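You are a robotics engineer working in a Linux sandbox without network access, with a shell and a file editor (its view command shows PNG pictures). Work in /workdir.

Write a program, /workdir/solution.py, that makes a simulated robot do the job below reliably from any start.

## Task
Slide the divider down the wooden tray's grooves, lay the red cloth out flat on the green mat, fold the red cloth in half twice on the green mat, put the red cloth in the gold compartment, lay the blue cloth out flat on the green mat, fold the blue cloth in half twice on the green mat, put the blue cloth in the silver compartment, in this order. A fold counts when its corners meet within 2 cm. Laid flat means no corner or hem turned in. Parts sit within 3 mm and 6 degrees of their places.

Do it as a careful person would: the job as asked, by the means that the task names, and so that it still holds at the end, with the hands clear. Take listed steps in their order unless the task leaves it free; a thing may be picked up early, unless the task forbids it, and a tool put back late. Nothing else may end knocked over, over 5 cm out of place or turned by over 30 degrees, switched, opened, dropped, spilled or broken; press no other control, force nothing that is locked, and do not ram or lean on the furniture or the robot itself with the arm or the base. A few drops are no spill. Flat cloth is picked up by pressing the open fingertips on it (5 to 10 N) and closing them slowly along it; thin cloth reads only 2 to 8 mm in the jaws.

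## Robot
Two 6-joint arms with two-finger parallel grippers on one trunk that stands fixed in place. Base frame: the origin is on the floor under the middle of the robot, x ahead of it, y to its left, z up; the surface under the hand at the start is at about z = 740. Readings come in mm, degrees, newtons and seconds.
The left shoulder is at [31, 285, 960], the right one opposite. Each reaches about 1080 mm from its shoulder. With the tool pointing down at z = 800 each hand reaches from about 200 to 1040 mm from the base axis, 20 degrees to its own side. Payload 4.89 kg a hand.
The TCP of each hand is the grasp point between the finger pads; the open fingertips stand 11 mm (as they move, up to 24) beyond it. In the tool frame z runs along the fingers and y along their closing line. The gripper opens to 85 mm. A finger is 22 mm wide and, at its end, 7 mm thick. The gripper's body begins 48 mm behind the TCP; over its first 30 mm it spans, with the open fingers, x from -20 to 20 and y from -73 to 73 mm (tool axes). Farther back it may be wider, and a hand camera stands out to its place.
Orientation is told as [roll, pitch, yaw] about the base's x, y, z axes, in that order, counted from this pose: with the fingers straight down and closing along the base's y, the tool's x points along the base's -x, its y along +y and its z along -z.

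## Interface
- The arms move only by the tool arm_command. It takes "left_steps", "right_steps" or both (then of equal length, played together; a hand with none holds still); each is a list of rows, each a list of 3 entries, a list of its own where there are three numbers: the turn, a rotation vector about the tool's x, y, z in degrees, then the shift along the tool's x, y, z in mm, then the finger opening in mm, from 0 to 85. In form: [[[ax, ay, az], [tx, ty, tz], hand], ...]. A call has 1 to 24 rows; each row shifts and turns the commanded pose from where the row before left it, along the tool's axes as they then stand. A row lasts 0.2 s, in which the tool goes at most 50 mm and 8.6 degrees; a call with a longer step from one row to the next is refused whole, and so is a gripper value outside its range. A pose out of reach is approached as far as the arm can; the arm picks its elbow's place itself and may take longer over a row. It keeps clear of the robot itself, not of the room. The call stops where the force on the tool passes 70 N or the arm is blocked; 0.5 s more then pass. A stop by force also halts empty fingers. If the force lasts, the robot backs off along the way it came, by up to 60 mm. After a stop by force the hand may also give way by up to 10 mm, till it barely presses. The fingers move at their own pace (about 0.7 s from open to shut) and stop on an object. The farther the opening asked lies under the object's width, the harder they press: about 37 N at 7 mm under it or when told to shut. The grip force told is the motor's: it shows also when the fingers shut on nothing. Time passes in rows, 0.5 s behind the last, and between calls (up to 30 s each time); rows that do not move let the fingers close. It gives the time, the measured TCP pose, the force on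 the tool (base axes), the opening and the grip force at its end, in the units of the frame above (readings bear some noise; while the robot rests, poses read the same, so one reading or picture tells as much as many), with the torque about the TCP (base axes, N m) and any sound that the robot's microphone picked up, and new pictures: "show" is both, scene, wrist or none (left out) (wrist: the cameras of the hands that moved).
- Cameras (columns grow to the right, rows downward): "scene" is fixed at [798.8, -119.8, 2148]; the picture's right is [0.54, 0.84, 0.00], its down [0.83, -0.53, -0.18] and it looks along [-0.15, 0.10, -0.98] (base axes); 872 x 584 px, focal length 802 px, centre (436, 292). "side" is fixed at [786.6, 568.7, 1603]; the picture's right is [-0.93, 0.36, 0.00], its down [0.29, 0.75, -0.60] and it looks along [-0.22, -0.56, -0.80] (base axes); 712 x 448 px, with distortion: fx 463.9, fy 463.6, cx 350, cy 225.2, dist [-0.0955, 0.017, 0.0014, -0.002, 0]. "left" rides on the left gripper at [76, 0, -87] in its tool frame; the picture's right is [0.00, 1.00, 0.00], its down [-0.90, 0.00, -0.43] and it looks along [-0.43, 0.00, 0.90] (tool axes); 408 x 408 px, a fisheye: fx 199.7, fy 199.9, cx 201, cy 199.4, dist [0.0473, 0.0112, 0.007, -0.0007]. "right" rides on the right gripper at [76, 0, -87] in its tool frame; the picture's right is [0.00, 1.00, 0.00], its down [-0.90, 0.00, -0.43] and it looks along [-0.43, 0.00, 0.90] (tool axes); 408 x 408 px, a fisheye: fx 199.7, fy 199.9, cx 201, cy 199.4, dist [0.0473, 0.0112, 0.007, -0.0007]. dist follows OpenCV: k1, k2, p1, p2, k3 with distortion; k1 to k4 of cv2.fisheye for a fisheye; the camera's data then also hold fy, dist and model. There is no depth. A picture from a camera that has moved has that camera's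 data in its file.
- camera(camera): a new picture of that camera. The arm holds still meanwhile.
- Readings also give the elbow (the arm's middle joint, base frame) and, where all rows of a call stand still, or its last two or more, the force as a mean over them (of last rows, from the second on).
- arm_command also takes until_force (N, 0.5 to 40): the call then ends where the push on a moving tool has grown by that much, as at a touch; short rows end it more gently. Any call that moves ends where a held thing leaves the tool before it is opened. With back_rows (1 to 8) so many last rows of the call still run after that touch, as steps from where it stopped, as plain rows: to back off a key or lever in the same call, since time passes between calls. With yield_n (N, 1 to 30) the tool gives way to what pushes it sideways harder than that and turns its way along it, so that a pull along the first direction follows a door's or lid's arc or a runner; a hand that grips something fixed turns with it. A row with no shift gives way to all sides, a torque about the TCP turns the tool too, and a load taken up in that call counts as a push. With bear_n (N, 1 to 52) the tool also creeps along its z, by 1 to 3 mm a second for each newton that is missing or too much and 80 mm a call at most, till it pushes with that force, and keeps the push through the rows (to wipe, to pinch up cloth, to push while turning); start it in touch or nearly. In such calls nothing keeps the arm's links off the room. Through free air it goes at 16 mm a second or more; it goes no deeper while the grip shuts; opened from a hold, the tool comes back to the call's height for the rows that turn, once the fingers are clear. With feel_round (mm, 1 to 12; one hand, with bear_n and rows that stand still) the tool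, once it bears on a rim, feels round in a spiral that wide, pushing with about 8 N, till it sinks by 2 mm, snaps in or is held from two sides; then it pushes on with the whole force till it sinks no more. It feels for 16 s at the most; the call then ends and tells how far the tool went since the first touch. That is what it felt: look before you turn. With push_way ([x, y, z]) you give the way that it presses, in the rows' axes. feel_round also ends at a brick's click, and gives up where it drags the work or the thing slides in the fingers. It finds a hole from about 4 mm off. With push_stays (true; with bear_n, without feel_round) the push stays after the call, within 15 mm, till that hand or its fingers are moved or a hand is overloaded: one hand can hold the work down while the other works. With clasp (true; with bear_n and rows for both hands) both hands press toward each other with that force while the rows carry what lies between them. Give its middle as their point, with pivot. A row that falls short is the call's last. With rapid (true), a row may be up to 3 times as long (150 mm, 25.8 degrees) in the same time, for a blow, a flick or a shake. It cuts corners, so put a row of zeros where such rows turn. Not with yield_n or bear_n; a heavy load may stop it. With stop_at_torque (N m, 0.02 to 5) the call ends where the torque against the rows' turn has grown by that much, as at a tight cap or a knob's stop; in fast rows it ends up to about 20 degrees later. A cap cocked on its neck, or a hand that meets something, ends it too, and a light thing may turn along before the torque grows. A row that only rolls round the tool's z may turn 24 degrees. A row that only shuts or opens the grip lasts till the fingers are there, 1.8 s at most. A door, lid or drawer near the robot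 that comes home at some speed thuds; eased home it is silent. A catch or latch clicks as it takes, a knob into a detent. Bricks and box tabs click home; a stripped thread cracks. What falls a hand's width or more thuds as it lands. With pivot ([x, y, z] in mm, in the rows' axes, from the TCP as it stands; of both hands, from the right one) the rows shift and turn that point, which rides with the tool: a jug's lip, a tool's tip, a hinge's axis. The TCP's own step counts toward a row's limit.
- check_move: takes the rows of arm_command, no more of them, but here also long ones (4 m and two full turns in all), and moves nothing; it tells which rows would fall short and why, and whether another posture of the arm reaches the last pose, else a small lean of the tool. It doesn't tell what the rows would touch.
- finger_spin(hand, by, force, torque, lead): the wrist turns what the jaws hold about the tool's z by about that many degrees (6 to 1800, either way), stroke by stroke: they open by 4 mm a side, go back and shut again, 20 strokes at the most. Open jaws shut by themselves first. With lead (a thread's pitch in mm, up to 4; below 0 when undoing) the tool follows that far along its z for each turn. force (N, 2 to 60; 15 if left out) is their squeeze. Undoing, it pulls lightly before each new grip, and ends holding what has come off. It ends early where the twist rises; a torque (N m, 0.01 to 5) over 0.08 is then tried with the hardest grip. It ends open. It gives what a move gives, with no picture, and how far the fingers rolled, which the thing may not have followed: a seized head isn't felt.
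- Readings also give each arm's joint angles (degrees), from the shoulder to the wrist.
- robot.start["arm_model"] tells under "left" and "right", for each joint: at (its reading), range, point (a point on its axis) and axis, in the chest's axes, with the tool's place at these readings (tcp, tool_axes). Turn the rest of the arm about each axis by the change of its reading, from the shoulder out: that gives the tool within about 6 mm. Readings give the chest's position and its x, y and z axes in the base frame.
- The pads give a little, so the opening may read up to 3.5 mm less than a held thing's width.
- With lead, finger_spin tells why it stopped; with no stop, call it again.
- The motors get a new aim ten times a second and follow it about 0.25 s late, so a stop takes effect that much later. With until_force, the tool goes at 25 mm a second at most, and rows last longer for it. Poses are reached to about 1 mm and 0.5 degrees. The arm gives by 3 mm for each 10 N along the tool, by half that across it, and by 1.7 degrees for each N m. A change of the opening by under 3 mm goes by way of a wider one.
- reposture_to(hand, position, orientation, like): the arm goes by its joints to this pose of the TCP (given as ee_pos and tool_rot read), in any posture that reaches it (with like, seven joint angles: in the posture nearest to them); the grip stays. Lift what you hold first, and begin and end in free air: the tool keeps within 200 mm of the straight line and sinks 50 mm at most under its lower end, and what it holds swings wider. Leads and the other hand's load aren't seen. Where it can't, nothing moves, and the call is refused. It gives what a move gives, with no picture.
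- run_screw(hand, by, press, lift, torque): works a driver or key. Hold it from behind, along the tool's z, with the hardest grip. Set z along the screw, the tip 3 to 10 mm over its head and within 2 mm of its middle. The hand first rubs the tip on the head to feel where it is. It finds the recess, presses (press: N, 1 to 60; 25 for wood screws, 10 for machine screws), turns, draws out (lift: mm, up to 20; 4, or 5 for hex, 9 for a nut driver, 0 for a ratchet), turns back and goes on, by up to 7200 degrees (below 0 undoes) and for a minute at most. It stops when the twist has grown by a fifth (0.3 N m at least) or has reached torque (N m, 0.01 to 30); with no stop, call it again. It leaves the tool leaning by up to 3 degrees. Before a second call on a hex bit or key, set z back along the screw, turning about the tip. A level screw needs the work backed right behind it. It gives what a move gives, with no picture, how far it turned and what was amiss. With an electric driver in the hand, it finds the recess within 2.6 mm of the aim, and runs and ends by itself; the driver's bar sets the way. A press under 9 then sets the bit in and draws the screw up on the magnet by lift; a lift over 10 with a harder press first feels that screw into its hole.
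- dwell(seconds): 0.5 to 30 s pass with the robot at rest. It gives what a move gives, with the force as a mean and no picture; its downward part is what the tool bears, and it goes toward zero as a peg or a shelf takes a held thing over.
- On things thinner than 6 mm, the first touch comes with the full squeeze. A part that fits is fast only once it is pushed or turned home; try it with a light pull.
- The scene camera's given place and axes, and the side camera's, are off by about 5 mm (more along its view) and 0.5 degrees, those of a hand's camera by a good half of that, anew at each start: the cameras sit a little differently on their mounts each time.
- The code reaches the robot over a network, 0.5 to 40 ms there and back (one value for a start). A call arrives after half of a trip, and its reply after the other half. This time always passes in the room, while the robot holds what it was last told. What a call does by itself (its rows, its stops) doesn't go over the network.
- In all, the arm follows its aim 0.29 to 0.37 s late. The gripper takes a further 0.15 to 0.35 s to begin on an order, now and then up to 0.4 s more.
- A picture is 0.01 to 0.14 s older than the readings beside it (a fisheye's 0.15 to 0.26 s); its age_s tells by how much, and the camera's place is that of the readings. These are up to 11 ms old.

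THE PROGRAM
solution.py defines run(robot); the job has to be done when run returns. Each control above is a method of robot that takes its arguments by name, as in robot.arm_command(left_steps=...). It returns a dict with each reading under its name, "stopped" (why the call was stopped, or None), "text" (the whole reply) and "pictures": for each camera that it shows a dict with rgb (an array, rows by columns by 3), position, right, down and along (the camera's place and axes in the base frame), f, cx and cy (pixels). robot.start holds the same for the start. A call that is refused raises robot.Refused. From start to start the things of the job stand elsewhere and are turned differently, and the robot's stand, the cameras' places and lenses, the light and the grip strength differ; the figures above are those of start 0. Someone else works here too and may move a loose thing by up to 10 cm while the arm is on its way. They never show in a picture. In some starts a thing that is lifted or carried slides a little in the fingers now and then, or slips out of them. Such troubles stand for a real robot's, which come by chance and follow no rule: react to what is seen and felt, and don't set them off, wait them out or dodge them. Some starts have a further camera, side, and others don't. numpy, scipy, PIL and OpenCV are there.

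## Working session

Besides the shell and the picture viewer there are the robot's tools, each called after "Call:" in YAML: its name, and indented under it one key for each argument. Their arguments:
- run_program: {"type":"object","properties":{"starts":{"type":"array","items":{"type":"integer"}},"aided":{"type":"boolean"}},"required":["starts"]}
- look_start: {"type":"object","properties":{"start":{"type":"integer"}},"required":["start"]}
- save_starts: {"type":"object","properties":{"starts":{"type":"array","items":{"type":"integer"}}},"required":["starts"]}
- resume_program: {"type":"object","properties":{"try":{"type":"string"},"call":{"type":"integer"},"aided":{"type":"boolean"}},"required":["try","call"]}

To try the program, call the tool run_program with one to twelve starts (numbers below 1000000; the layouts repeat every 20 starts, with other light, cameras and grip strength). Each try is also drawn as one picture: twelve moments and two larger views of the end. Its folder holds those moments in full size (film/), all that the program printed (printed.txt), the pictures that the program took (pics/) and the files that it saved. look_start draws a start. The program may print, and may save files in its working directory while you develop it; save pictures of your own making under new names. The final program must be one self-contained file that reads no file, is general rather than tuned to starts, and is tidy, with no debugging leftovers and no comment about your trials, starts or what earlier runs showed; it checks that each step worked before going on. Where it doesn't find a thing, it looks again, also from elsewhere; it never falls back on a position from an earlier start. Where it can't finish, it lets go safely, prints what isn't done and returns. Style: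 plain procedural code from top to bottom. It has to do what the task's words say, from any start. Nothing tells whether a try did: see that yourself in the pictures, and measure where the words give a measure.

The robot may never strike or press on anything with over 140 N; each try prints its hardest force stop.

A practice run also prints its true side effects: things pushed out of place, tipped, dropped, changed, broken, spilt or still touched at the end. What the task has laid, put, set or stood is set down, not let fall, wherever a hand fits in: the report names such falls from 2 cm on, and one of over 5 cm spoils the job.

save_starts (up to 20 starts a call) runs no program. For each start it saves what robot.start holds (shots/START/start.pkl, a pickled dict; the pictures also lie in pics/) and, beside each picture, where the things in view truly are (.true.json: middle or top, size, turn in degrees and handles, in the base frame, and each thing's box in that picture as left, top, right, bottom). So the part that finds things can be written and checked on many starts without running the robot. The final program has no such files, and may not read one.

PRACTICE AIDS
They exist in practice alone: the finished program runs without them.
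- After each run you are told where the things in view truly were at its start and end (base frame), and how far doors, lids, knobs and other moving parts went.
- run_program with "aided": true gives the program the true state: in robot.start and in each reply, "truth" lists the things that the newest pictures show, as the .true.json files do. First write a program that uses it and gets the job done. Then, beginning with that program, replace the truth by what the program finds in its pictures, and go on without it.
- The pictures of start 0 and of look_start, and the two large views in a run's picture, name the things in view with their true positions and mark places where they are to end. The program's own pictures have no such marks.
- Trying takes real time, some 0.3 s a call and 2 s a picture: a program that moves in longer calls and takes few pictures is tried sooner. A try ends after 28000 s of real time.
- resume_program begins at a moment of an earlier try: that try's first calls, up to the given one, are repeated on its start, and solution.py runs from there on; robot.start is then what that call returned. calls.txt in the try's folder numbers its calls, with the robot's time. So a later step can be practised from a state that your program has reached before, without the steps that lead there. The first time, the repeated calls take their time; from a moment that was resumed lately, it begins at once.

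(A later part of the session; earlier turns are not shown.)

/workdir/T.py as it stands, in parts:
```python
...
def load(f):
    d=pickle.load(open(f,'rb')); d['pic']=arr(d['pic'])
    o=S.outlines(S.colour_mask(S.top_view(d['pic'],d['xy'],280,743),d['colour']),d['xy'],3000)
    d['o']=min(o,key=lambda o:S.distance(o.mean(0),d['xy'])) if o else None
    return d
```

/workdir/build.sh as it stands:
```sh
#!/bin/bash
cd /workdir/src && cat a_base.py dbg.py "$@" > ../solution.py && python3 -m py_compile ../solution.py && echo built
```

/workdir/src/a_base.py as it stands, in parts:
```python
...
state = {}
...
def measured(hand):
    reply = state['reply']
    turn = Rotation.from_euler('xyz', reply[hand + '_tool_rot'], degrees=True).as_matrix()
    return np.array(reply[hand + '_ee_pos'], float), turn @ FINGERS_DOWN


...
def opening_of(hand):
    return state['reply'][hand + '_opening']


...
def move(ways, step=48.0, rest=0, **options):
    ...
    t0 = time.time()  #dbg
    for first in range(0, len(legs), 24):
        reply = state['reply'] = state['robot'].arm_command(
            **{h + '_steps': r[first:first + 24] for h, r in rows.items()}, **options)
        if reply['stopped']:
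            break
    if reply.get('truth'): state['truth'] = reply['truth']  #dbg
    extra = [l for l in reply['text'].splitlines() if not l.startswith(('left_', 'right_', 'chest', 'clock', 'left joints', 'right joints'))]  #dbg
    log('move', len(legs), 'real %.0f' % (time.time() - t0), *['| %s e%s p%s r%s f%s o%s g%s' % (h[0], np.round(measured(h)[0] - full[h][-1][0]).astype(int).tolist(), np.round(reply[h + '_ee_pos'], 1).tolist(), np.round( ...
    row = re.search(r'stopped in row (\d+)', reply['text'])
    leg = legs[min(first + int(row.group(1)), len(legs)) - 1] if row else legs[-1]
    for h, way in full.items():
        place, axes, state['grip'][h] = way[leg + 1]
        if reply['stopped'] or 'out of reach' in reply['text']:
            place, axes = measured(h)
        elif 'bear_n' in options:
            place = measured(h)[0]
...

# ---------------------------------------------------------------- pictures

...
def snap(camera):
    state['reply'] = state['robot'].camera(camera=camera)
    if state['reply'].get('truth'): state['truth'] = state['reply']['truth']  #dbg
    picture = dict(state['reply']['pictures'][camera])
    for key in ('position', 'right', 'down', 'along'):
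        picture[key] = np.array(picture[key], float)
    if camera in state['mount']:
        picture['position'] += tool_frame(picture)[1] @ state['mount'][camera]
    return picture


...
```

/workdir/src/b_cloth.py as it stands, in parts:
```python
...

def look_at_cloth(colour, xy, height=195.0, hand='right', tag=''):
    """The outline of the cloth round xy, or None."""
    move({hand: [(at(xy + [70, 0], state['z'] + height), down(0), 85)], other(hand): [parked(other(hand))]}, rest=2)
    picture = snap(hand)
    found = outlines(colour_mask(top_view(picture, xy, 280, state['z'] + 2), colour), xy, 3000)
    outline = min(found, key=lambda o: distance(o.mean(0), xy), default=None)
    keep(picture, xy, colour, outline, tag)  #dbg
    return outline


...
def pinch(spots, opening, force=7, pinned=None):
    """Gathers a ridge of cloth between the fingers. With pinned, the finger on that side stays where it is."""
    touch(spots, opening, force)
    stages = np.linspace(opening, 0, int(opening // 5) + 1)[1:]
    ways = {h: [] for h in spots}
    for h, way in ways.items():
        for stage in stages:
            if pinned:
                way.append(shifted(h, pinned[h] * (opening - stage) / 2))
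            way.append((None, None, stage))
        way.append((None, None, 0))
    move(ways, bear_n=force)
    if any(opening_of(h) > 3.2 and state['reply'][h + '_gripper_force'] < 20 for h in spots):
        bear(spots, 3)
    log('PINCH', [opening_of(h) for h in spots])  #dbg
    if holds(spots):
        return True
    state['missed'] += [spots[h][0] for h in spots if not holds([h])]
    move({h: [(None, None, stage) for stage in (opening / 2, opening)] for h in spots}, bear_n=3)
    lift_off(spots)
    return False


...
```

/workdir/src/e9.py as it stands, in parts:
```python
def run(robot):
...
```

Call:
run_program:
  starts: [0,1,2,3,4,5,6,7,8,9,10,11]
  aided: true

```text
start 0: the program crashed; ended at 2 s after 2 calls; force stops 0; side effects: none; picture: runs/009_start0/film.png
truly, at the start (base frame, mm): dark divider middle [853.0, 51.0, 767.0], turned -119.0 degrees; red cloth middle [553.0, -291.0, 758.0]; green mat top [614.0, 15.0, 741.0], turned -90.0 degrees; gold compartment top [527.0, 330.0, 745.0], turned -90.0 degrees; blue cloth middle [728.0, -291.0, 757.0]; silver compartment top [701.0, 330.0, 745.0], turned -90.0 degrees; wooden cloth tray middle [614.0, 330.0, 760.0], turned -90.0 degrees; scrap tray middle [649.0, -510.0, 751.0], turned -90.0 degrees; knurled filter nut middle [639.0, -660.0, 847.0], turned -90.0 degrees; filter cover middle [639.0, -660.0, 802.0], turned -90.0 degrees; clogged cartridge middle [534.0, -560.0, 763.0], turned -90.0 degrees; purple case middle [589.0, 495.0, 753.0], turned -97.0 degrees; white case middle [679.0, 490.0, 753.0], turned -85.0 degrees; filter leaflet middle [948.0, -660.0, 873.0], turned -90.0 degrees; slotted block middle [853.0, 51.0, 747.0], turned -119.0 degrees
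truly, at the end (base frame, mm): dark divider middle [853.0, 51.0, 767.0], turned -119.0 degrees; red cloth middle [553.0, -291.0, 758.0]; green mat top [614.0, 15.0, 741.0], turned -90.0 degrees; gold compartment top [527.0, 330.0, 745.0], turned -90.0 degrees; blue cloth middle [728.0, -291.0, 757.0]; silver compartment top [701.0, 330.0, 745.0], turned -90.0 degrees; slotted block middle [853.0, 51.0, 747.0], turned -119.0 degrees; clogged cartridge middle [534.0, -560.0, 763.0], turned -90.0 degrees; scrap tray middle [649.0, -510.0, 751.0], turned -90.0 degrees; knurled filter nut middle [639.0, -660.0, 847.0], turned -90.0 degrees; filter cover middle [639.0, -660.0, 802.0], turned -90.0 degrees; wooden cloth tray middle [614.0, 330.0, 760.0], turned -90.0 degrees
Traceback (most recent call last):
  File "solution.py", line 705, in run
    calibrate(h)
    ~~~~~~~~~^^^
  File "solution.py", line 263, in calibrate
    log('MOUNT', hand, error)  #dbg
    ~~~^^^^^^^^^^^^^^^^^^^^^^
  File "solution.py", line 22, in log
    print('%6.1f' % state['reply']['clock'], *[np.round(x, 1).tolist() if isinstance(x, (np.ndarray, float, np.floating)) else x for x in a], file=f)  #dbg
                    ~~~~~~~~~~~~~~^^^^^^^^^
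KeyError: 'clock'

During handling of the above exception, another exception occurred:

Traceback (most recent call last):
  File "solution.py", line 726, in run
    log(traceback.format_exc())
    ~~~^^^^^^^^^^^^^^^^^^^^^^^^
  File "solution.py", line 22, in log
    print('%6.1f' % state['reply']['clock'], *[np.round(x, 1).tolist() if isinstance(x, (np.ndarray, float, np.floating)) else x for x in a], file=f)  #dbg
                    ~~~~~~~~~~~~~~^^^^^^^^^
KeyError: 'clock'

start 1: the program crashed; ended at 2 s after 2 calls; force stops 0; side effects: none; picture: runs/009_start1/film.png
truly, at the start (base frame, mm): dark divider middle [840.0, 78.0, 767.0], turned -72.0 degrees; red cloth middle [553.0, -291.0, 758.0]; green mat top [614.0, 15.0, 741.0], turned -90.0 degrees; gold compartment top [527.0, 330.0, 745.0], turned -90.0 degrees; blue cloth middle [729.0, -291.0, 757.0]; silver compartment top [701.0, 330.0, 745.0], turned -90.0 degrees; scrap tray middle [649.0, -510.0, 751.0], turned -90.0 degrees; wooden cloth tray middle [614.0, 330.0, 760.0], turned -90.0 degrees; clogged cartridge middle [534.0, -560.0, 763.0], turned -90.0 degrees; knurled filter nut middle [639.0, -660.0, 847.0], turned -90.0 degrees; filter cover middle [639.0, -660.0, 802.0], turned -90.0 degrees; purple case middle [589.0, 495.0, 753.0], turned -97.0 degrees; slotted block middle [840.0, 78.0, 747.0], turned -72.0 degrees
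truly, at the end (base frame, mm): dark divider middle [840.0, 78.0, 767.0], turned -72.0 degrees; red cloth middle [553.0, -291.0, 758.0]; green mat top [614.0, 15.0, 741.0], turned -90.0 degrees; gold compartment top [527.0, 330.0, 745.0], turned -90.0 degrees; blue cloth middle [729.0, -291.0, 757.0]; silver compartment top [701.0, 330.0, 745.0], turned -90.0 degrees; slotted block middle [840.0, 78.0, 747.0], turned -72.0 degrees; clogged cartridge middle [534.0, -560.0, 763.0], turned -90.0 degrees; scrap tray middle [649.0, -510.0, 751.0], turned -90.0 degrees; knurled filter nut middle [639.0, -660.0, 847.0], turned -90.0 degrees; filter cover middle [639.0, -660.0, 802.0], turned -90.0 degrees; wooden cloth tray middle [614.0, 330.0, 760.0], turned -90.0 degrees
Traceback (most recent call last):
  File "solution.py", line 705, in run
    calibrate(h)
    ~~~~~~~~~^^^
  File "solution.py", line 263, in calibrate
    log('MOUNT', hand, error)  #dbg
    ~~~^^^^^^^^^^^^^^^^^^^^^^
  File "solution.py", line 22, in log
    print('%6.1f' % state['reply']['clock'], *[np.round(x, 1).tolist() if isinstance(x, (np.ndarray, float, np.floating)) else x for x in a], file=f)  #dbg
                    ~~~~~~~~~~~~~~^^^^^^^^^
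KeyError: 'clock'

During handling of the above exception, another exception occurred:

Traceback (most recent call last):
  File "solution.py", line 726, in run
    log(traceback.format_exc())
    ~~~^^^^^^^^^^^^^^^^^^^^^^^^
  File "solution.py", line 22, in log
    print('%6.1f' % state['reply']['clock'], *[np.round(x, 1).tolist() if isinstance(x, (np.ndarray, float, np.floating)) else x for x in a], file=f)  #dbg
                    ~~~~~~~~~~~~~~^^^^^^^^^
KeyError: 'clock'

start 2: the program crashed; ended at 3 s after 2 calls; force stops 0; side effects: none; picture: runs/009_start2/film.png
truly, at the start (base frame, mm): dark divider middle [830.0, 71.0, 767.0], turned -85.0 degrees; red cloth middle [553.0, -291.0, 758.0]; green mat top [614.0, 15.0, 741.0], turned -90.0 degrees; gold compartment top [527.0, 330.0, 745.0], turned -90.0 degrees; blue cloth middle [728.0, -291.0, 757.0]; silver compartment top [701.0, 330.0, 745.0], turned -90.0 degrees; wooden cloth tray middle [614.0, 330.0, 760.0], turned -90.0 degrees; scrap tray middle [649.0, -510.0, 751.0], turned -90.0 degrees; clogged cartridge middle [534.0, -560.0, 763.0], turned -90.0 degrees; knurled filter nut middle [639.0, -660.0, 847.0], turned -90.0 degrees; filter cover middle [639.0, -660.0, 802.0], turned -90.0 degrees; purple case middle [589.0, 495.0, 753.0], turned -97.0 degrees
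truly, at the end (base frame, mm): dark divider middle [830.0, 71.0, 767.0], turned -85.0 degrees; red cloth middle [553.0, -291.0, 758.0]; green mat top [614.0, 15.0, 741.0], turned -90.0 degrees; gold compartment top [527.0, 330.0, 745.0], turned -90.0 degrees; blue cloth middle [728.0, -291.0, 757.0]; silver compartment top [701.0, 330.0, 745.0], turned -90.0 degrees; slotted block middle [830.0, 71.0, 747.0], turned -85.0 degrees; clogged cartridge middle [534.0, -560.0, 763.0], turned -90.0 degrees; scrap tray middle [649.0, -510.0, 751.0], turned -90.0 degrees; knurled filter nut middle [639.0, -660.0, 847.0], turned -90.0 degrees; filter cover middle [639.0, -660.0, 802.0], turned -90.0 degrees; wooden cloth tray middle [614.0, 330.0, 760.0], turned -90.0 degrees
Traceback (most recent call last):
  File "solution.py", line 705, in run
    calibrate(h)
    ~~~~~~~~~^^^
  File "solution.py", line 263, in calibrate
    log('MOUNT', hand, error)  #dbg
    ~~~^^^^^^^^^^^^^^^^^^^^^^
  File "solution.py", line 22, in log
    print('%6.1f' % state['reply']['clock'], *[np.round(x, 1).tolist() if isinstance(x, (np.ndarray, float, np.floating)) else x for x in a], file=f)  #dbg
                    ~~~~~~~~~~~~~~^^^^^^^^^
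KeyError: 'clock'

During handling of the above exception, another exception occurred:

Traceback (most recent call last):
  File "solution.py", line 726, in run
    log(traceback.format_exc())
    ~~~^^^^^^^^^^^^^^^^^^^^^^^^
  File "solution.py", line 22, in log
    print('%6.1f' % state['reply']['clock'], *[np.round(x, 1).tolist() if isinstance(x, (np.ndarray, float, np.floating)) else x for x in a], file=f)  #dbg
                    ~~~~~~~~~~~~~~^^^^^^^^^
KeyError: 'clock'

start 3: the program crashed; ended at 3 s after 2 calls; force stops 0; side effects: none; picture: runs/009_start3/film.png
truly, at the start (base frame, mm): dark divider middle [841.0, 115.0, 767.0], turned -69.0 degrees; red cloth middle [553.0, -291.0, 758.0]; green mat top [614.0, 15.0, 741.0], turned -90.0 degrees; gold compartment top [527.0, 330.0, 745.0], turned -90.0 degrees; blue cloth middle [729.0, -291.0, 757.0]; silver compartment top [701.0, 330.0, 745.0], turned -90.0 degrees; wooden cloth tray middle [614.0, 330.0, 760.0], turned -90.0 degrees; scrap tray middle [649.0, -510.0, 751.0], turned -90.0 degrees; slotted block middle [841.0, 115.0, 747.0], turned -69.0 degrees; white case middle [679.0, 490.0, 753.0], turned -85.0 degrees; clogged cartridge middle [534.0, -560.0, 763.0], turned -90.0 degrees; purple case middle [589.0, 495.0, 753.0], turned -97.0 degrees; knurled filter nut middle [639.0, -660.0, 847.0], turned -90.0 degrees; filter cover middle [639.0, -660.0, 802.0], turned -90.0 degrees; mailer right back ear middle [657.0, 580.0, 741.0], turned to 0.0 degrees (shut 90.0, open 0.0); mailer right lid wing middle [730.0, 590.0, 741.0], turned to 0.0 degrees (shut 90.0, open 0.0)
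truly, at the end (base frame, mm): dark divider middle [841.0, 115.0, 767.0], turned -69.0 degrees; red cloth middle [553.0, -291.0, 758.0]; green mat top [614.0, 15.0, 741.0], turned -90.0 degrees; gold compartment top [527.0, 330.0, 745.0], turned -90.0 degrees; blue cloth middle [729.0, -291.0, 757.0]; silver compartment top [701.0, 330.0, 745.0], turned -90.0 degrees; slotted block middle [841.0, 115.0, 747.0], turned -69.0 degrees; clogged cartridge middle [534.0, -560.0, 763.0], turned -90.0 degrees; scrap tray middle [649.0, -510.0, 751.0], turned -90.0 degrees; knurled filter nut middle [639.0, -660.0, 847.0], turned -90.0 degrees; filter cover middle [639.0, -660.0, 802.0], turned -90.0 degrees; wooden cloth tray middle [614.0, 330.0, 760.0], turned -90.0 degrees
truly, parts that move: mailer right back ear turns from 90 (shut) to 0 (open) degrees: 0 at the start, 0 to 0 on the way, 0 at the end; mailer right lid wing turns from 90 (shut) to 0 (open) degrees: 0 at the start, 0 to 0 on the way, 0 at the end
Traceback (most recent call last):
  File "solution.py", line 705, in run
    calibrate(h)
    ~~~~~~~~~^^^
  File "solution.py", line 263, in calibrate
    log('MOUNT', hand, error)  #dbg
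    ~~~^^^^^^^^^^^^^^^^^^^^^^
  File "solution.py", line 22, in log
    print('%6.1f' % state['reply']['clock'], *[np.round(x, 1).tolist() if isinstance(x, (np.ndarray, float, np.floating)) else x for x in a], file=f)  #dbg
                    ~~~~~~~~~~~~~~^^^^^^^^^
KeyError: 'clock'

During handling of the above exception, another exception occurred:

Traceback (most recent call last):
  File "solution.py", line 726, in run
    log(traceback.format_exc())
    ~~~^^^^^^^^^^^^^^^^^^^^^^^^
  File "solution.py", line 22, in log
    print('%6.1f' % state['reply']['clock'], *[np.round(x, 1).tolist() if isinstance(x, (np.ndarray, float, np.floating)) else x for x in a], file=f)  #dbg
                    ~~~~~~~~~~~~~~^^^^^^^^^
KeyError: 'clock'

start 4: the program crashed; ended at 2 s after 2 calls; force stops 0; side effects: none; picture: runs/009_start4/film.png
truly, at the start (base frame, mm): dark divider middle [835.0, 177.0, 767.0], turned -103.0 degrees; red cloth middle [553.0, -291.0, 758.0]; green mat top [614.0, 15.0, 741.0], turned -90.0 degrees; gold compartment top [527.0, 330.0, 745.0], turned -90.0 degrees; blue cloth middle [728.0, -291.0, 757.0]; silver compartment top [701.0, 330.0, 745.0], turned -90.0 degrees; wooden cloth tray middle [614.0, 330.0, 760.0], turned -90.0 degrees; scrap tray middle [649.0, -510.0, 751.0], turned -90.0 degrees; slotted block middle [835.0, 177.0, 747.0], turned -103.0 degrees; clogged cartridge middle [534.0, -560.0, 763.0], turned -90.0 degrees; knurled filter nut middle [639.0, -660.0, 847.0], turned -90.0 degrees; filter cover middle [639.0, -660.0, 802.0], turned -90.0 degrees; white case middle [679.0, 490.0, 753.0], turned -85.0 degrees; purple case middle [589.0, 495.0, 753.0], turned -97.0 degrees; mailer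 right back ear middle [657.0, 580.0, 741.0], turned to 0.0 degrees (shut 90.0, open 0.0); mailer right lid wing middle [730.0, 590.0, 741.0], turned to 0.0 degrees (shut 90.0, open 0.0)
truly, at the end (base frame, mm): dark divider middle [835.0, 177.0, 767.0], turned -103.0 degrees; red cloth middle [553.0, -291.0, 758.0]; green mat top [614.0, 15.0, 741.0], turned -90.0 degrees; gold compartment top [527.0, 330.0, 745.0], turned -90.0 degrees; blue cloth middle [728.0, -291.0, 757.0]; silver compartment top [701.0, 330.0, 745.0], turned -90.0 degrees; clogged cartridge middle [534.0, -560.0, 763.0], turned -90.0 degrees; slotted block middle [835.0, 177.0, 747.0], turned -103.0 degrees; scrap tray middle [649.0, -510.0, 751.0], turned -90.0 degrees; knurled filter nut middle [639.0, -660.0, 847.0], turned -90.0 degrees; filter cover middle [639.0, -660.0, 802.0], turned -90.0 degrees; wooden cloth tray middle [614.0, 330.0, 760.0], turned -90.0 degrees
truly, parts that move: mailer right back ear turns from 90 (shut) to 0 (open) degrees: 0 at the start, 0 to 0 on the way, 0 at the end; mailer right lid wing turns from 90 (shut) to 0 (open) degrees: 0 at the start, 0 to 0 on the way, 0 at the end
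Traceback (most recent call last):
  File "solution.py", line 705, in run
    calibrate(h)
    ~~~~~~~~~^^^
  File "solution.py", line 263, in calibrate
    log('MOUNT', hand, error)  #dbg
    ~~~^^^^^^^^^^^^^^^^^^^^^^
  File "solution.py", line 22, in log
    print('%6.1f' % state['reply']['clock'], *[np.round(x, 1).tolist() if isinstance(x, (np.ndarray, float, np.floating)) else x for x in a], file=f)  #dbg
                    ~~~~~~~~~~~~~~^^^^^^^^^
KeyError: 'clock'

During handling of the above exception, another exception occurred:

Traceback (most recent call last):
  File "solution.py", line 726, in run
    log(traceback.format_exc())
    ~~~^^^^^^^^^^^^^^^^^^^^^^^^
  File "solution.py", line 22, in log
    print('%6.1f' % state['reply']['clock'], *[np.round(x, 1).tolist() if isinstance(x, (np.ndarray, float, np.floating)) else x for x in a], file=f)  #dbg
                    ~~~~~~~~~~~~~~^^^^^^^^^
KeyError: 'clock'

start 5: the program crashed; ended at 2 s after 2 calls; force stops 0; side effects: none; picture: runs/009_start5/film.png
truly, at the start (base frame, mm): dark divider middle [850.0, 134.0, 767.0], turned -117.0 degrees; red cloth middle [553.0, -291.0, 758.0]; green mat top [614.0, 15.0, 741.0], turned -90.0 degrees; gold compartment top [527.0, 330.0, 745.0], turned -90.0 degrees; blue cloth middle [728.0, -291.0, 757.0]; silver compartment top [701.0, 330.0, 745.0], turned -90.0 degrees; wooden cloth tray middle [614.0, 330.0, 760.0], turned -90.0 degrees; scrap tray middle [649.0, -510.0, 751.0], turned -90.0 degrees; clogged cartridge middle [534.0, -560.0, 763.0], turned -90.0 degrees; knurled filter nut middle [639.0, -660.0, 847.0], turned -90.0 degrees; filter cover middle [639.0, -660.0, 802.0], turned -90.0 degrees; purple case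 middle [589.0, 495.0, 753.0], turned -97.0 degrees; white case middle [679.0, 490.0, 753.0], turned -85.0 degrees; slotted block middle [850.0, 134.0, 747.0], turned -117.0 degrees
truly, at the end (base frame, mm): dark divider middle [850.0, 134.0, 767.0], turned -117.0 degrees; red cloth middle [553.0, -291.0, 758.0]; green mat top [614.0, 15.0, 741.0], turned -90.0 degrees; gold compartment top [527.0, 330.0, 745.0], turned -90.0 degrees; blue cloth middle [728.0, -291.0, 757.0]; silver compartment top [701.0, 330.0, 745.0], turned -90.0 degrees; clogged cartridge middle [534.0, -560.0, 763.0], turned -90.0 degrees; slotted block middle [850.0, 134.0, 747.0], turned -117.0 degrees; scrap tray middle [649.0, -510.0, 751.0], turned -90.0 degrees; knurled filter nut middle [639.0, -660.0, 847.0], turned -90.0 degrees; filter cover middle [639.0, -660.0, 802.0], turned -90.0 degrees; wooden cloth tray middle [614.0, 330.0, 760.0], turned -90.0 degrees
Traceback (most recent call last):
  File "solution.py", line 705, in run
    calibrate(h)
    ~~~~~~~~~^^^
  File "solution.py", line 263, in calibrate
    log('MOUNT', hand, error)  #dbg
    ~~~^^^^^^^^^^^^^^^^^^^^^^
  File "solution.py", line 22, in log
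    print('%6.1f' % state['reply']['clock'], *[np.round(x, 1).tolist() if isinstance(x, (np.ndarray, float, np.floating)) else x for x in a], file=f)  #dbg
                    ~~~~~~~~~~~~~~^^^^^^^^^
KeyError: 'clock'

During handling of the above exception, another exception occurred:

Traceback (most recent call last):
  File "solution.py", line 726, in run
    log(traceback.format_exc())
    ~~~^^^^^^^^^^^^^^^^^^^^^^^^
  File "solution.py", line 22, in log
    print('%6.1f' % state['reply']['clock'], *[np.round(x, 1).tolist() if isinstance(x, (np.ndarray, float, np.floating)) else x for x in a], file=f)  #dbg
                    ~~~~~~~~~~~~~~^^^^^^^^^
KeyError: 'clock'

start 6: the program crashed; ended at 2 s after 2 calls; force stops 0; side effects: none; picture: runs/009_start6/film.png
truly, at the start (base frame, mm): dark divider middle [836.0, -5.0, 767.0], turned -74.0 degrees; red cloth middle [553.0, -291.0, 758.0]; green mat top [614.0, 15.0, 741.0], turned -90.0 degrees; gold compartment top [527.0, 330.0, 745.0], turned -90.0 degrees; blue cloth middle [729.0, -291.0, 757.0]; silver compartment top [701.0, 330.0, 745.0], turned -90.0 degrees; wooden cloth tray middle [614.0, 330.0, 760.0], turned -90.0 degrees; clogged cartridge middle [534.0, -560.0, 763.0], turned -90.0 degrees; scrap tray middle [649.0, -510.0, 751.0], turned -90.0 degrees; purple case middle [589.0, 495.0, 753.0], turned -97.0 degrees; knurled filter nut middle [639.0, -660.0, 847.0], turned -90.0 degrees; slotted block middle [836.0, -5.0, 747.0], turned -74.0 degrees; white case middle [679.0, 490.0, 753.0], turned -85.0 degrees; filter cover middle [639.0, -660.0, 802.0], turned -90.0 degrees
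truly, at the end (base frame, mm): dark divider middle [836.0, -5.0, 767.0], turned -74.0 degrees; red cloth middle [553.0, -291.0, 758.0]; green mat top [614.0, 15.0, 741.0], turned -90.0 degrees; gold compartment top [527.0, 330.0, 745.0], turned -90.0 degrees; blue cloth middle [729.0, -291.0, 757.0]; silver compartment top [701.0, 330.0, 745.0], turned -90.0 degrees; slotted block middle [836.0, -5.0, 747.0], turned -74.0 degrees; clogged cartridge middle [534.0, -560.0, 763.0], turned -90.0 degrees; scrap tray middle [649.0, -510.0, 751.0], turned -90.0 degrees; knurled filter nut middle [639.0, -660.0, 847.0], turned -90.0 degrees; filter cover middle [639.0, -660.0, 802.0], turned -90.0 degrees; wooden cloth tray middle [614.0, 330.0, 760.0], turned -90.0 degrees
Traceback (most recent call last):
  File "solution.py", line 705, in run
    calibrate(h)
    ~~~~~~~~~^^^
  File "solution.py", line 263, in calibrate
    log('MOUNT', hand, error)  #dbg
    ~~~^^^^^^^^^^^^^^^^^^^^^^
  File "solution.py", line 22, in log
    print('%6.1f' % state['reply']['clock'], *[np.round(x, 1).tolist() if isinstance(x, (np.ndarray, float, np.floating)) else x for x in a], file=f)  #dbg
                    ~~~~~~~~~~~~~~^^^^^^^^^
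KeyError: 'clock'

During handling of the above exception, another exception occurred:

Traceback (most recent call last):
  File "solution.py", line 726, in run
    log(traceback.format_exc())
    ~~~^^^^^^^^^^^^^^^^^^^^^^^^
  File "solution.py", line 22, in log
    print('%6.1f' % state['reply']['clock'], *[np.round(x, 1).tolist() if isinstance(x, (np.ndarray, float, np.floating)) else x for x in a], file=f)  #dbg
                    ~~~~~~~~~~~~~~^^^^^^^^^
KeyError: 'clock'

start 7: the program crashed; ended at 4 s after 2 calls; force stops 0; side effects: none; picture: runs/009_start7/film.png
truly, at the start (base frame, mm): dark divider middle [860.0, 138.0, 767.0], turned -70.0 degrees; red cloth middle [553.0, -291.0, 758.0]; green mat top [614.0, 15.0, 741.0], turned -90.0 degrees; gold compartment top [527.0, 330.0, 745.0], turned -90.0 degrees; blue cloth middle [728.0, -291.0, 757.0]; silver compartment top [701.0, 330.0, 745.0], turned -90.0 degrees; mailer right front ear middle [506.0, 580.0, 741.0], turned to 0.0 degrees (shut 90.0, open 0.0); mailer inner wall middle [464.0, 695.0, 741.0], turned to -0.0 degrees (shut 90.0, open 0.0); mailer wall top middle [485.0, 695.0, 741.0], turned to -0.0 degrees (shut 90.0, open 0.0); mailer front wall middle [507.0, 695.0, 741.0], turned to -0.0 degrees (shut 90.0, open 0.0); mailer right side middle [582.0, 580.0, 741.0], turned to 0.0 degrees (shut 90.0, open 0.0); purple case middle [589.0, 495.0, 753.0], turned -97.0 degrees; mailer middle [582.0, 695.0, 741.0], turned -90.0 degrees; scrap tray middle [649.0, -510.0, 751.0], turned -90.0 degrees; mailer left front ear middle [506.0, 810.0, 741.0], turned to 0.0 degrees (shut 90.0, open 0.0); mailer right back ear middle [657.0, 580.0, 741.0], turned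 to 0.0 degrees (shut 90.0, open 0.0)
truly, at the end (base frame, mm): dark divider middle [860.0, 138.0, 767.0], turned -70.0 degrees; red cloth middle [553.0, -291.0, 758.0]; green mat top [614.0, 15.0, 741.0], turned -90.0 degrees; gold compartment top [527.0, 330.0, 745.0], turned -90.0 degrees; blue cloth middle [728.0, -291.0, 757.0]; silver compartment top [701.0, 330.0, 745.0], turned -90.0 degrees; clogged cartridge middle [534.0, -560.0, 763.0], turned -90.0 degrees; slotted block middle [860.0, 138.0, 747.0], turned -70.0 degrees; scrap tray middle [649.0, -510.0, 751.0], turned -90.0 degrees; knurled filter nut middle [639.0, -660.0, 847.0], turned -90.0 degrees; filter cover middle [639.0, -660.0, 802.0], turned -90.0 degrees; wooden cloth tray middle [614.0, 330.0, 760.0], turned -90.0 degrees
truly, parts that move: mailer right front ear turns from 90 (shut) to 0 (open) degrees: 0 at the start, 0 to 0 on the way, 0 at the end; mailer inner wall turns from 90 (shut) to 0 (open) degrees: -0 at the start, -0 to -0 on the way, -0 at the end; mailer wall top turns from 90 (shut) to 0 (open) degrees: -0 at the start, -0 to -0 on the way, -0 at the end; mailer front wall turns from 90 (shut) to 0 (open) degrees: -0 at the start, -0 to -0 on the way, -0 at the end; mailer right side turns from 90 (shut) to 0 (open) degrees: 0 at the start, 0 to 0 on the way, 0 at the end; mailer left front ear turns from 90 (shut) to 0 (open) degrees: 0 at the start, 0 to 0 on the way, 0 at the end; mailer right back ear turns from 90 (shut) to 0 (open) degrees: 0 at the start, 0 to 0 on the way, 0 at the end
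Traceback (most recent call last):
  File "solution.py", line 705, in run
    calibrate(h)
    ~~~~~~~~~^^^
  File "solution.py", line 263, in calibrate
    log('MOUNT', hand, error)  #dbg
    ~~~^^^^^^^^^^^^^^^^^^^^^^
  File "solution.py", line 22, in log
    print('%6.1f' % state['reply']['clock'], *[np.round(x, 1).tolist() if isinstance(x, (np.ndarray, float, np.floating)) else x for x in a], file=f)  #dbg
                    ~~~~~~~~~~~~~~^^^^^^^^^
KeyError: 'clock'

During handling of the above exception, another exception occurred:

Traceback (most recent call last):
  File "solution.py", line 726, in run
    log(traceback.format_exc())
    ~~~^^^^^^^^^^^^^^^^^^^^^^^^
  File "solution.py", line 22, in log
    print('%6.1f' % state['reply']['clock'], *[np.round(x, 1).tolist() if isinstance(x, (np.ndarray, float, np.floating)) else x for x in a], file=f)  #dbg
                    ~~~~~~~~~~~~~~^^^^^^^^^
KeyError: 'clock'

start 8: the program crashed; ended at 3 s after 2 calls; force stops 0; side effects: none; picture: runs/009_start8/film.png
truly, at the start (base frame, mm): dark divider middle [862.0, 191.0, 767.0], turned -64.0 degrees; red cloth middle [553.0, -291.0, 758.0]; green mat top [614.0, 15.0, 741.0], turned -90.0 degrees; gold compartment top [527.0, 330.0, 745.0], turned -90.0 degrees; blue cloth middle [728.0, -291.0, 757.0]; silver compartment top [701.0, 330.0, 745.0], turned -90.0 degrees; wooden cloth tray middle [614.0, 330.0, 760.0], turned -90.0 degrees; purple case middle [589.0, 495.0, 753.0], turned -97.0 degrees; scrap tray middle [649.0, -510.0, 751.0], turned -90.0 degrees; white case middle [679.0, 490.0, 753.0], turned -85.0 degrees; clogged cartridge middle [534.0, -560.0, 763.0], turned -90.0 degrees
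truly, at the end (base frame, mm): dark divider middle [862.0, 191.0, 767.0], turned -64.0 degrees; red cloth middle [553.0, -291.0, 758.0]; green mat top [614.0, 15.0, 741.0], turned -90.0 degrees; gold compartment top [527.0, 330.0, 745.0], turned -90.0 degrees; blue cloth middle [728.0, -291.0, 757.0]; silver compartment top [701.0, 330.0, 745.0], turned -90.0 degrees; clogged cartridge middle [534.0, -560.0, 763.0], turned -90.0 degrees; scrap tray middle [649.0, -510.0, 751.0], turned -90.0 degrees; knurled filter nut middle [639.0, -660.0, 847.0], turned -90.0 degrees; slotted block middle [862.0, 191.0, 747.0], turned -64.0 degrees; filter cover middle [639.0, -660.0, 802.0], turned -90.0 degrees; wooden cloth tray middle [614.0, 330.0, 760.0], turned -90.0 degrees
Traceback (most recent call last):
  File "solution.py", line 705, in run
    calibrate(h)
    ~~~~~~~~~^^^
  File "solution.py", line 263, in calibrate
    log('MOUNT', hand, error)  #dbg
    ~~~^^^^^^^^^^^^^^^^^^^^^^
  File "solution.py", line 22, in log
    print('%6.1f' % state['reply']['clock'], *[np.round(x, 1).tolist() if isinstance(x, (np.ndarray, float, np.floating)) else x for x in a], file=f)  #dbg
                    ~~~~~~~~~~~~~~^^^^^^^^^
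KeyError: 'clock'

During handling of the above exception, another exception occurred:

Traceback (most recent call last):
  File "solution.py", line 726, in run
    log(traceback.format_exc())
    ~~~^^^^^^^^^^^^^^^^^^^^^^^^
  File "solution.py", line 22, in log
    print('%6.1f' % state['reply']['clock'], *[np.round(x, 1).tolist() if isinstance(x, (np.ndarray, float, np.floating)) else x for x in a], file=f)  #dbg
                    ~~~~~~~~~~~~~~^^^^^^^^^
KeyError: 'clock'

start 9: the program crashed; ended at 2 s after 2 calls; force stops 0; side effects: none; picture: runs/009_start9/film.png
truly, at the start (base frame, mm): dark divider middle [843.0, 95.0, 767.0], turned -98.0 degrees; red cloth middle [553.0, -291.0, 758.0]; green mat top [614.0, 15.0, 741.0], turned -90.0 degrees; gold compartment top [527.0, 330.0, 745.0], turned -90.0 degrees; blue cloth middle [728.0, -291.0, 757.0]; silver compartment top [701.0, 330.0, 745.0], turned -90.0 degrees; scrap tray middle [649.0, -510.0, 751.0], turned -90.0 degrees; knurled filter nut middle [639.0, -660.0, 847.0], turned -90.0 degrees; clogged cartridge middle [534.0, -560.0, 763.0], turned -90.0 degrees; filter cover middle [639.0, -660.0, 802.0], turned -90.0 degrees; wooden cloth tray middle [614.0, 330.0, 760.0], turned -90.0 degrees; slotted block middle [843.0, 95.0, 747.0], turned -98.0 degrees; filter leaflet middle [948.0, -660.0, 873.0], turned -90.0 degrees
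truly, at the end (base frame, mm): dark divider middle [843.0, 95.0, 767.0], turned -98.0 degrees; red cloth middle [553.0, -291.0, 758.0]; green mat top [614.0, 15.0, 741.0], turned -90.0 degrees; gold compartment top [527.0, 330.0, 745.0], turned -90.0 degrees; blue cloth middle [728.0, -291.0, 757.0]; silver compartment top [701.0, 330.0, 745.0], turned -90.0 degrees; slotted block middle [843.0, 95.0, 747.0], turned -98.0 degrees; clogged cartridge middle [534.0, -560.0, 763.0], turned -90.0 degrees; scrap tray middle [649.0, -510.0, 751.0], turned -90.0 degrees; knurled filter nut middle [639.0, -660.0, 847.0], turned -90.0 degrees; filter cover middle [639.0, -660.0, 802.0], turned -90.0 degrees; wooden cloth tray middle [614.0, 330.0, 760.0], turned -90.0 degrees
Traceback (most recent call last):
  File "solution.py", line 705, in run
    calibrate(h)
    ~~~~~~~~~^^^
  File "solution.py", line 263, in calibrate
    log('MOUNT', hand, error)  #dbg
    ~~~^^^^^^^^^^^^^^^^^^^^^^
  File "solution.py", line 22, in log
    print('%6.1f' % state['reply']['clock'], *[np.round(x, 1).tolist() if isinstance(x, (np.ndarray, float, np.floating)) else x for x in a], file=f)  #dbg
                    ~~~~~~~~~~~~~~^^^^^^^^^
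KeyError: 'clock'

During handling of the above exception, another exception occurred:

Traceback (most recent call last):
  File "solution.py", line 726, in run
    log(traceback.format_exc())
    ~~~^^^^^^^^^^^^^^^^^^^^^^^^
  File "solution.py", line 22, in log
    print('%6.1f' % state['reply']['clock'], *[np.round(x, 1).tolist() if isinstance(x, (np.ndarray, float, np.floating)) else x for x in a], file=f)  #dbg
                    ~~~~~~~~~~~~~~^^^^^^^^^
KeyError: 'clock'

start 10: the program crashed; ended at 3 s after 2 calls; force stops 0; side effects: none; picture: runs/009_start10/film.png
truly, at the start (base frame, mm): dark divider middle [855.0, 76.0, 767.0], turned -104.0 degrees; red cloth middle [553.0, -291.0, 758.0]; green mat top [614.0, 15.0, 741.0], turned -90.0 degrees; gold compartment top [527.0, 330.0, 745.0], turned -90.0 degrees; blue cloth middle [729.0, -291.0, 757.0]; silver compartment top [701.0, 330.0, 745.0], turned -90.0 degrees; clogged cartridge middle [534.0, -560.0, 763.0], turned -90.0 degrees; scrap tray middle [649.0, -510.0, 751.0], turned -90.0 degrees; wooden cloth tray middle [614.0, 330.0, 760.0], turned -90.0 degrees; knurled filter nut middle [639.0, -660.0, 847.0], turned -90.0 degrees; filter cover middle [639.0, -660.0, 802.0], turned -90.0 degrees; purple case middle [589.0, 495.0, 753.0], turned -97.0 degrees; white case middle [679.0, 490.0, 753.0], turned -85.0 degrees
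truly, at the end (base frame, mm): dark divider middle [855.0, 76.0, 767.0], turned -104.0 degrees; red cloth middle [553.0, -291.0, 758.0]; green mat top [614.0, 15.0, 741.0], turned -90.0 degrees; gold compartment top [527.0, 330.0, 745.0], turned -90.0 degrees; blue cloth middle [729.0, -291.0, 757.0]; silver compartment top [701.0, 330.0, 745.0], turned -90.0 degrees; slotted block middle [855.0, 76.0, 747.0], turned -104.0 degrees; clogged cartridge middle [534.0, -560.0, 763.0], turned -90.0 degrees; scrap tray middle [649.0, -510.0, 751.0], turned -90.0 degrees; knurled filter nut middle [639.0, -660.0, 847.0], turned -90.0 degrees; filter cover middle [639.0, -660.0, 802.0], turned -90.0 degrees; wooden cloth tray middle [614.0, 330.0, 760.0], turned -90.0 degrees
Traceback (most recent call last):
  File "solution.py", line 705, in run
    calibrate(h)
    ~~~~~~~~~^^^
  File "solution.py", line 263, in calibrate
    log('MOUNT', hand, error)  #dbg
    ~~~^^^^^^^^^^^^^^^^^^^^^^
  File "solution.py", line 22, in log
    print('%6.1f' % state['reply']['clock'], *[np.round(x, 1).tolist() if isinstance(x, (np.ndarray, float, np.floating)) else x for x in a], file=f)  #dbg
                    ~~~~~~~~~~~~~~^^^^^^^^^
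KeyError: 'clock'

During handling of the above exception, another exception occurred:

Traceback (most recent call last):
  File "solution.py", line 726, in run
    log(traceback.format_exc())
    ~~~^^^^^^^^^^^^^^^^^^^^^^^^
  File "solution.py", line 22, in log
    print('%6.1f' % state['reply']['clock'], *[np.round(x, 1).tolist() if isinstance(x, (np.ndarray, float, np.floating)) else x for x in a], file=f)  #dbg
                    ~~~~~~~~~~~~~~^^^^^^^^^
KeyError: 'clock'

start 11: the program crashed; ended at 2 s after 2 calls; force stops 0; side effects: none; picture: runs/009_start11/film.png
truly, at the start (base frame, mm): dark divider middle [827.0, 27.0, 767.0], turned -85.0 degrees; red cloth middle [553.0, -291.0, 758.0]; green mat top [614.0, 15.0, 741.0], turned -90.0 degrees; gold compartment top [527.0, 330.0, 745.0], turned -90.0 degrees; blue cloth middle [728.0, -291.0, 757.0]; silver compartment top [701.0, 330.0, 745.0], turned -90.0 degrees; scrap tray middle [649.0, -510.0, 751.0], turned -90.0 degrees; wooden cloth tray middle [614.0, 330.0, 760.0], turned -90.0 degrees; clogged cartridge middle [534.0, -560.0, 763.0], turned -90.0 degrees; knurled filter nut middle [639.0, -660.0, 847.0], turned -90.0 degrees
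truly, at the end (base frame, mm): dark divider middle [827.0, 27.0, 767.0], turned -85.0 degrees; red cloth middle [553.0, -291.0, 758.0]; green mat top [614.0, 15.0, 741.0], turned -90.0 degrees; gold compartment top [527.0, 330.0, 745.0], turned -90.0 degrees; blue cloth middle [728.0, -291.0, 757.0]; silver compartment top [701.0, 330.0, 745.0], turned -90.0 degrees; slotted block middle [827.0, 27.0, 747.0], turned -85.0 degrees; clogged cartridge middle [534.0, -560.0, 763.0], turned -90.0 degrees; scrap tray middle [649.0, -510.0, 751.0], turned -90.0 degrees; knurled filter nut middle [639.0, -660.0, 847.0], turned -90.0 degrees; filter cover middle [639.0, -660.0, 802.0], turned -90.0 degrees; wooden cloth tray middle [614.0, 330.0, 760.0], turned -90.0 degrees
Traceback (most recent call last):
  File "solution.py", line 705, in run
    calibrate(h)
    ~~~~~~~~~^^^
  File "solution.py", line 263, in calibrate
    log('MOUNT', hand, error)  #dbg
    ~~~^^^^^^^^^^^^^^^^^^^^^^
  File "solution.py", line 22, in log
    print('%6.1f' % state['reply']['clock'], *[np.round(x, 1).tolist() if isinstance(x, (np.ndarray, float, np.floating)) else x for x in a], file=f)  #dbg
                    ~~~~~~~~~~~~~~^^^^^^^^^
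KeyError: 'clock'

During handling of the above exception, another exception occurred:

Traceback (most recent call last):
  File "solution.py", line 726, in run
    log(traceback.format_exc())
    ~~~^^^^^^^^^^^^^^^^^^^^^^^^
  File "solution.py", line 22, in log
    print('%6.1f' % state['reply']['clock'], *[np.round(x, 1).tolist() if isinstance(x, (np.ndarray, float, np.floating)) else x for x in a], file=f)  #dbg
                    ~~~~~~~~~~~~~~^^^^^^^^^
KeyError: 'clock'
```

```bash
cd /workdir && python3 - <<'E'
s=open('src/a_base.py').read()
s=s.replace("""    state['reply'] = state['robot'].camera(camera=camera)
    if state['reply'].get('truth'): state['truth'] = state['reply']['truth']  #dbg
    picture = dict(state['reply']['pictures'][camera])
""","""    reply = state['robot'].camera(camera=camera)
    if reply.get('truth'): state['truth'] = reply['truth']  #dbg
    picture = dict(reply['pictures'][camera])
""")
open('src/a_base.py','w').write(s)
E
cat > mock.py <<'E'
"""Kinematic stand-in: catches coding errors only. usage: mock.py start pkl..."""
import sys,os,pickle,json,glob,numpy as np,inspect,importlib.util,shutil
from scipy.spatial.transform import Rotation as Rot
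F=np.diag([-1.,1,-1])
class Refused(Exception): pass
class Robot:
    Refused=Refused
    def __init__(s,k,files):
        s.start=pickle.load(open(f'/workdir/shots/{k}/start.pkl','rb')); s.files=files; s.t=0
        j=json.load(open(glob.glob(f'/workdir/shots/{k}/pics/*scene.true.json')[0]))
        s.start['truth']=j if isinstance(j,list) else j.get('things',j)
        s.p={h:np.array(s.start[h+'_ee_pos']) for h in('left','right')}; s.R={h:F.copy() for h in s.p}; s.g={h:85. for h in s.p}; s.last=s.start['pictures']['left']
    def reply(s):
        r=dict(clock=s.t,stopped=None,text='',pictures={})
        for h in s.p:
            r.update({h+'_ee_pos':s.p[h].tolist(),h+'_tool_rot':Rot.from_matrix(s.R[h]@F).as_euler('xyz',degrees=True).tolist(),h+'_opening':max(s.g[h],1.8),h+'_gripper_force':40.,h+'_wrist_force':[0,0,0],h+'_moment':[0,0,0]})
        return r
    def arm_command(s,left_steps=None,right_steps=None,**kw):
        assert not(left_steps and right_steps) or len(left_steps)==len(right_steps)
        for h,rows in(('left',left_steps),('right',right_steps)):
            assert rows is None or 0<len(rows)<=24
            for w,t,g in rows or []:
                k=3 if kw.get('rapid') else 1
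                assert np.linalg.norm(w)<=8.6*k and np.linalg.norm(t)<=50*k and 0<=g<=85,(w,t,g)
                json.dumps([w,t,g,kw])
                s.p[h]=s.p[h]+s.R[h]@t; s.R[h]=s.R[h]@Rot.from_rotvec(np.radians(w)).as_matrix(); s.g[h]=g
                if s.p[h][2]<755: print('LOW',h,s.p[h])
        s.t+=.2*len(left_steps or right_steps)+.5
        return s.reply()
    def check_move(s,**kw): return dict(text='all rows can be reached',stopped=None)
    def dwell(s,seconds): return s.reply()
    def camera(s,camera):
        names=[f.function for f in inspect.stack()[:6]]
        if camera in('scene','side'): return dict(pictures={camera:s.start['pictures'][camera]},text='',stopped=None)
        if any(n.startswith('look_at_cloth') for n in names) and s.files: s.last=pickle.load(open(s.files.pop(0),'rb'))['pic']
        return dict(pictures={camera:dict(s.last)},text='',stopped=None)
files=[os.path.abspath(f) for f in sys.argv[2:]]
shutil.rmtree('/tmp/mock',ignore_errors=True); os.makedirs('/tmp/mock'); os.chdir('/tmp/mock')
spec=importlib.util.spec_from_file_location('sol','/workdir/solution.py'); m=importlib.util.module_from_spec(spec); spec.loader.exec_module(m)
m.run(Robot(int(sys.argv[1]),files))
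if os.path.exists('log.txt'): print(''.join(l[:170].rstrip()+'\n' for l in open('log.txt') if ' move ' not in l))
E
./build.sh b_cloth.py e9.py; python3 mock.py 3 runs/008_start3/v01.pkl runs/008_start3/v02.pkl runs/008_start6/v04.pkl runs/008_start6/v05.pkl runs/008_start7/v06.pkl runs/008_start7/v06.pkl runs/008_start7/v06.pkl  runs/008_start7/v06.pkl | tail -5;  python3 mock.py 0 runs/008_start6/v0[1-5].pkl runs/008_start6/v05.pkl | tail -22
```

```text
built
  39.9 FLAWS len [214.5, 178.9, 101.4, 211.9] stray [6.9, 6.4, 19.4, 31.7] askew 40.9
  39.9 HEM (array([591.36656926,  87.27047808]), array([ 556.16114238, -127.5692558 ]), array([ 0.98683808, -0.1617115 ]), True)
  46.3 PINCH [1.8, 1.8]
  62.1 LOOK 3 it1 top 794.0

  51.5 HEM (array([ 731.11480359, -137.58501561]), array([742.81690621, 118.55684433]), array([-0.99895802,  0.04563842]), True)
  58.1 PINCH [1.8, 1.8]
  73.6 LOOK 4 it2 area 60862.3 box [262.0, 258.8] mid [600.5, 17.1] top 800.0
  73.6 FLAWS len [258.8, 254.0, 241.6, 231.3] stray [4.9, 13.8, 15.7, 2.5] askew 0.6
  73.6 HEM (array([ 469.29350879, -107.10636661]), array([481.65179098, 152.59032345]), array([ 0.99886964, -0.04753358]), True)
  80.2 PINCH [1.8, 1.8]
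  95.7 LOOK 5 it3 area 64668.1 box [263.4, 263.2] mid [609.1, 12.1] top 800.0
  95.7 FLAWS len [250.0, 258.6, 256.4, 256.8] stray [16.9, 4.3, 2.8, 7.8] askew 10.3
  95.7 SMOOTH
 106.7 LOOK 6 it4 area 64668.1 box [263.4, 263.2] mid [609.1, 12.1] top 800.0
 106.7 FLAWS len [250.0, 258.6, 256.4, 256.8] stray [16.9, 4.3, 2.8, 7.8] askew 10.3
 106.7 HEM (array([742.35096243, 139.84193495]), array([ 735.20315278, -117.71459842]), array([-0.99961512,  0.02774171]), True)
 113.3 PINCH [1.8, 1.8]
 128.8 LOOK 7 it5 area 64668.1 box [263.4, 263.2] mid [609.1, 12.1] top 800.0
 128.8 FLAWS len [250.0, 258.6, 256.4, 256.8] stray [16.9, 4.3, 2.8, 7.8] askew 10.3
 128.8 HEM (array([742.35096243, 139.84193495]), array([ 735.20315278, -117.71459842]), array([-0.99961512,  0.02774171]), True)
 135.4 PINCH [1.8, 1.8]
 150.9 LOOK 8 it6 area 64668.1 box [263.4, 263.2] mid [609.1, 12.1] top 800.0
 150.9 FLAWS len [250.0, 258.6, 256.4, 256.8] stray [16.9, 4.3, 2.8, 7.8] askew 10.3
 150.9 HEM (array([742.35096243, 139.84193495]), array([ 735.20315278, -117.71459842]), array([-0.99961512,  0.02774171]), True)
 157.5 PINCH [1.8, 1.8]
```

```bash
cd /workdir && python3 mock.py 3 runs/008_start3/v01.pkl runs/008_start7/v06.pkl | tail -14
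```

```text
  95.5 FLAWS len [249.6, 243.3, 243.9, 249.8] stray [2.5, 4.1, 6.3, 2.9] askew 0.8
  95.5 SMOOTH
 106.9 LOOK 6 it4 area 62209.4 box [254.8, 253.9] mid [618.0, 12.5] top 794.0
 106.9 FLAWS len [249.6, 243.3, 243.9, 249.8] stray [2.5, 4.1, 6.3, 2.9] askew 0.8
 106.9 HEM (array([ 746.99985961, -104.65281666]), array([736.6907642 , 146.09034342]), array([-0.99915588, -0.04107946]), True)
 113.5 PINCH [1.8, 1.8]
 129.0 LOOK 7 it5 area 62209.4 box [254.8, 253.9] mid [618.0, 12.5] top 794.0
 129.0 FLAWS len [249.6, 243.3, 243.9, 249.8] stray [2.5, 4.1, 6.3, 2.9] askew 0.8
 129.0 SMOOTH
 140.4 LOOK 8 it6 area 62209.4 box [254.8, 253.9] mid [618.0, 12.5] top 794.0
 140.4 FLAWS len [249.6, 243.3, 243.9, 249.8] stray [2.5, 4.1, 6.3, 2.9] askew 0.8
 140.4 HEM (array([ 746.99985961, -104.65281666]), array([736.6907642 , 146.09034342]), array([-0.99915588, -0.04107946]), True)
 147.0 PINCH [1.8, 1.8]
```

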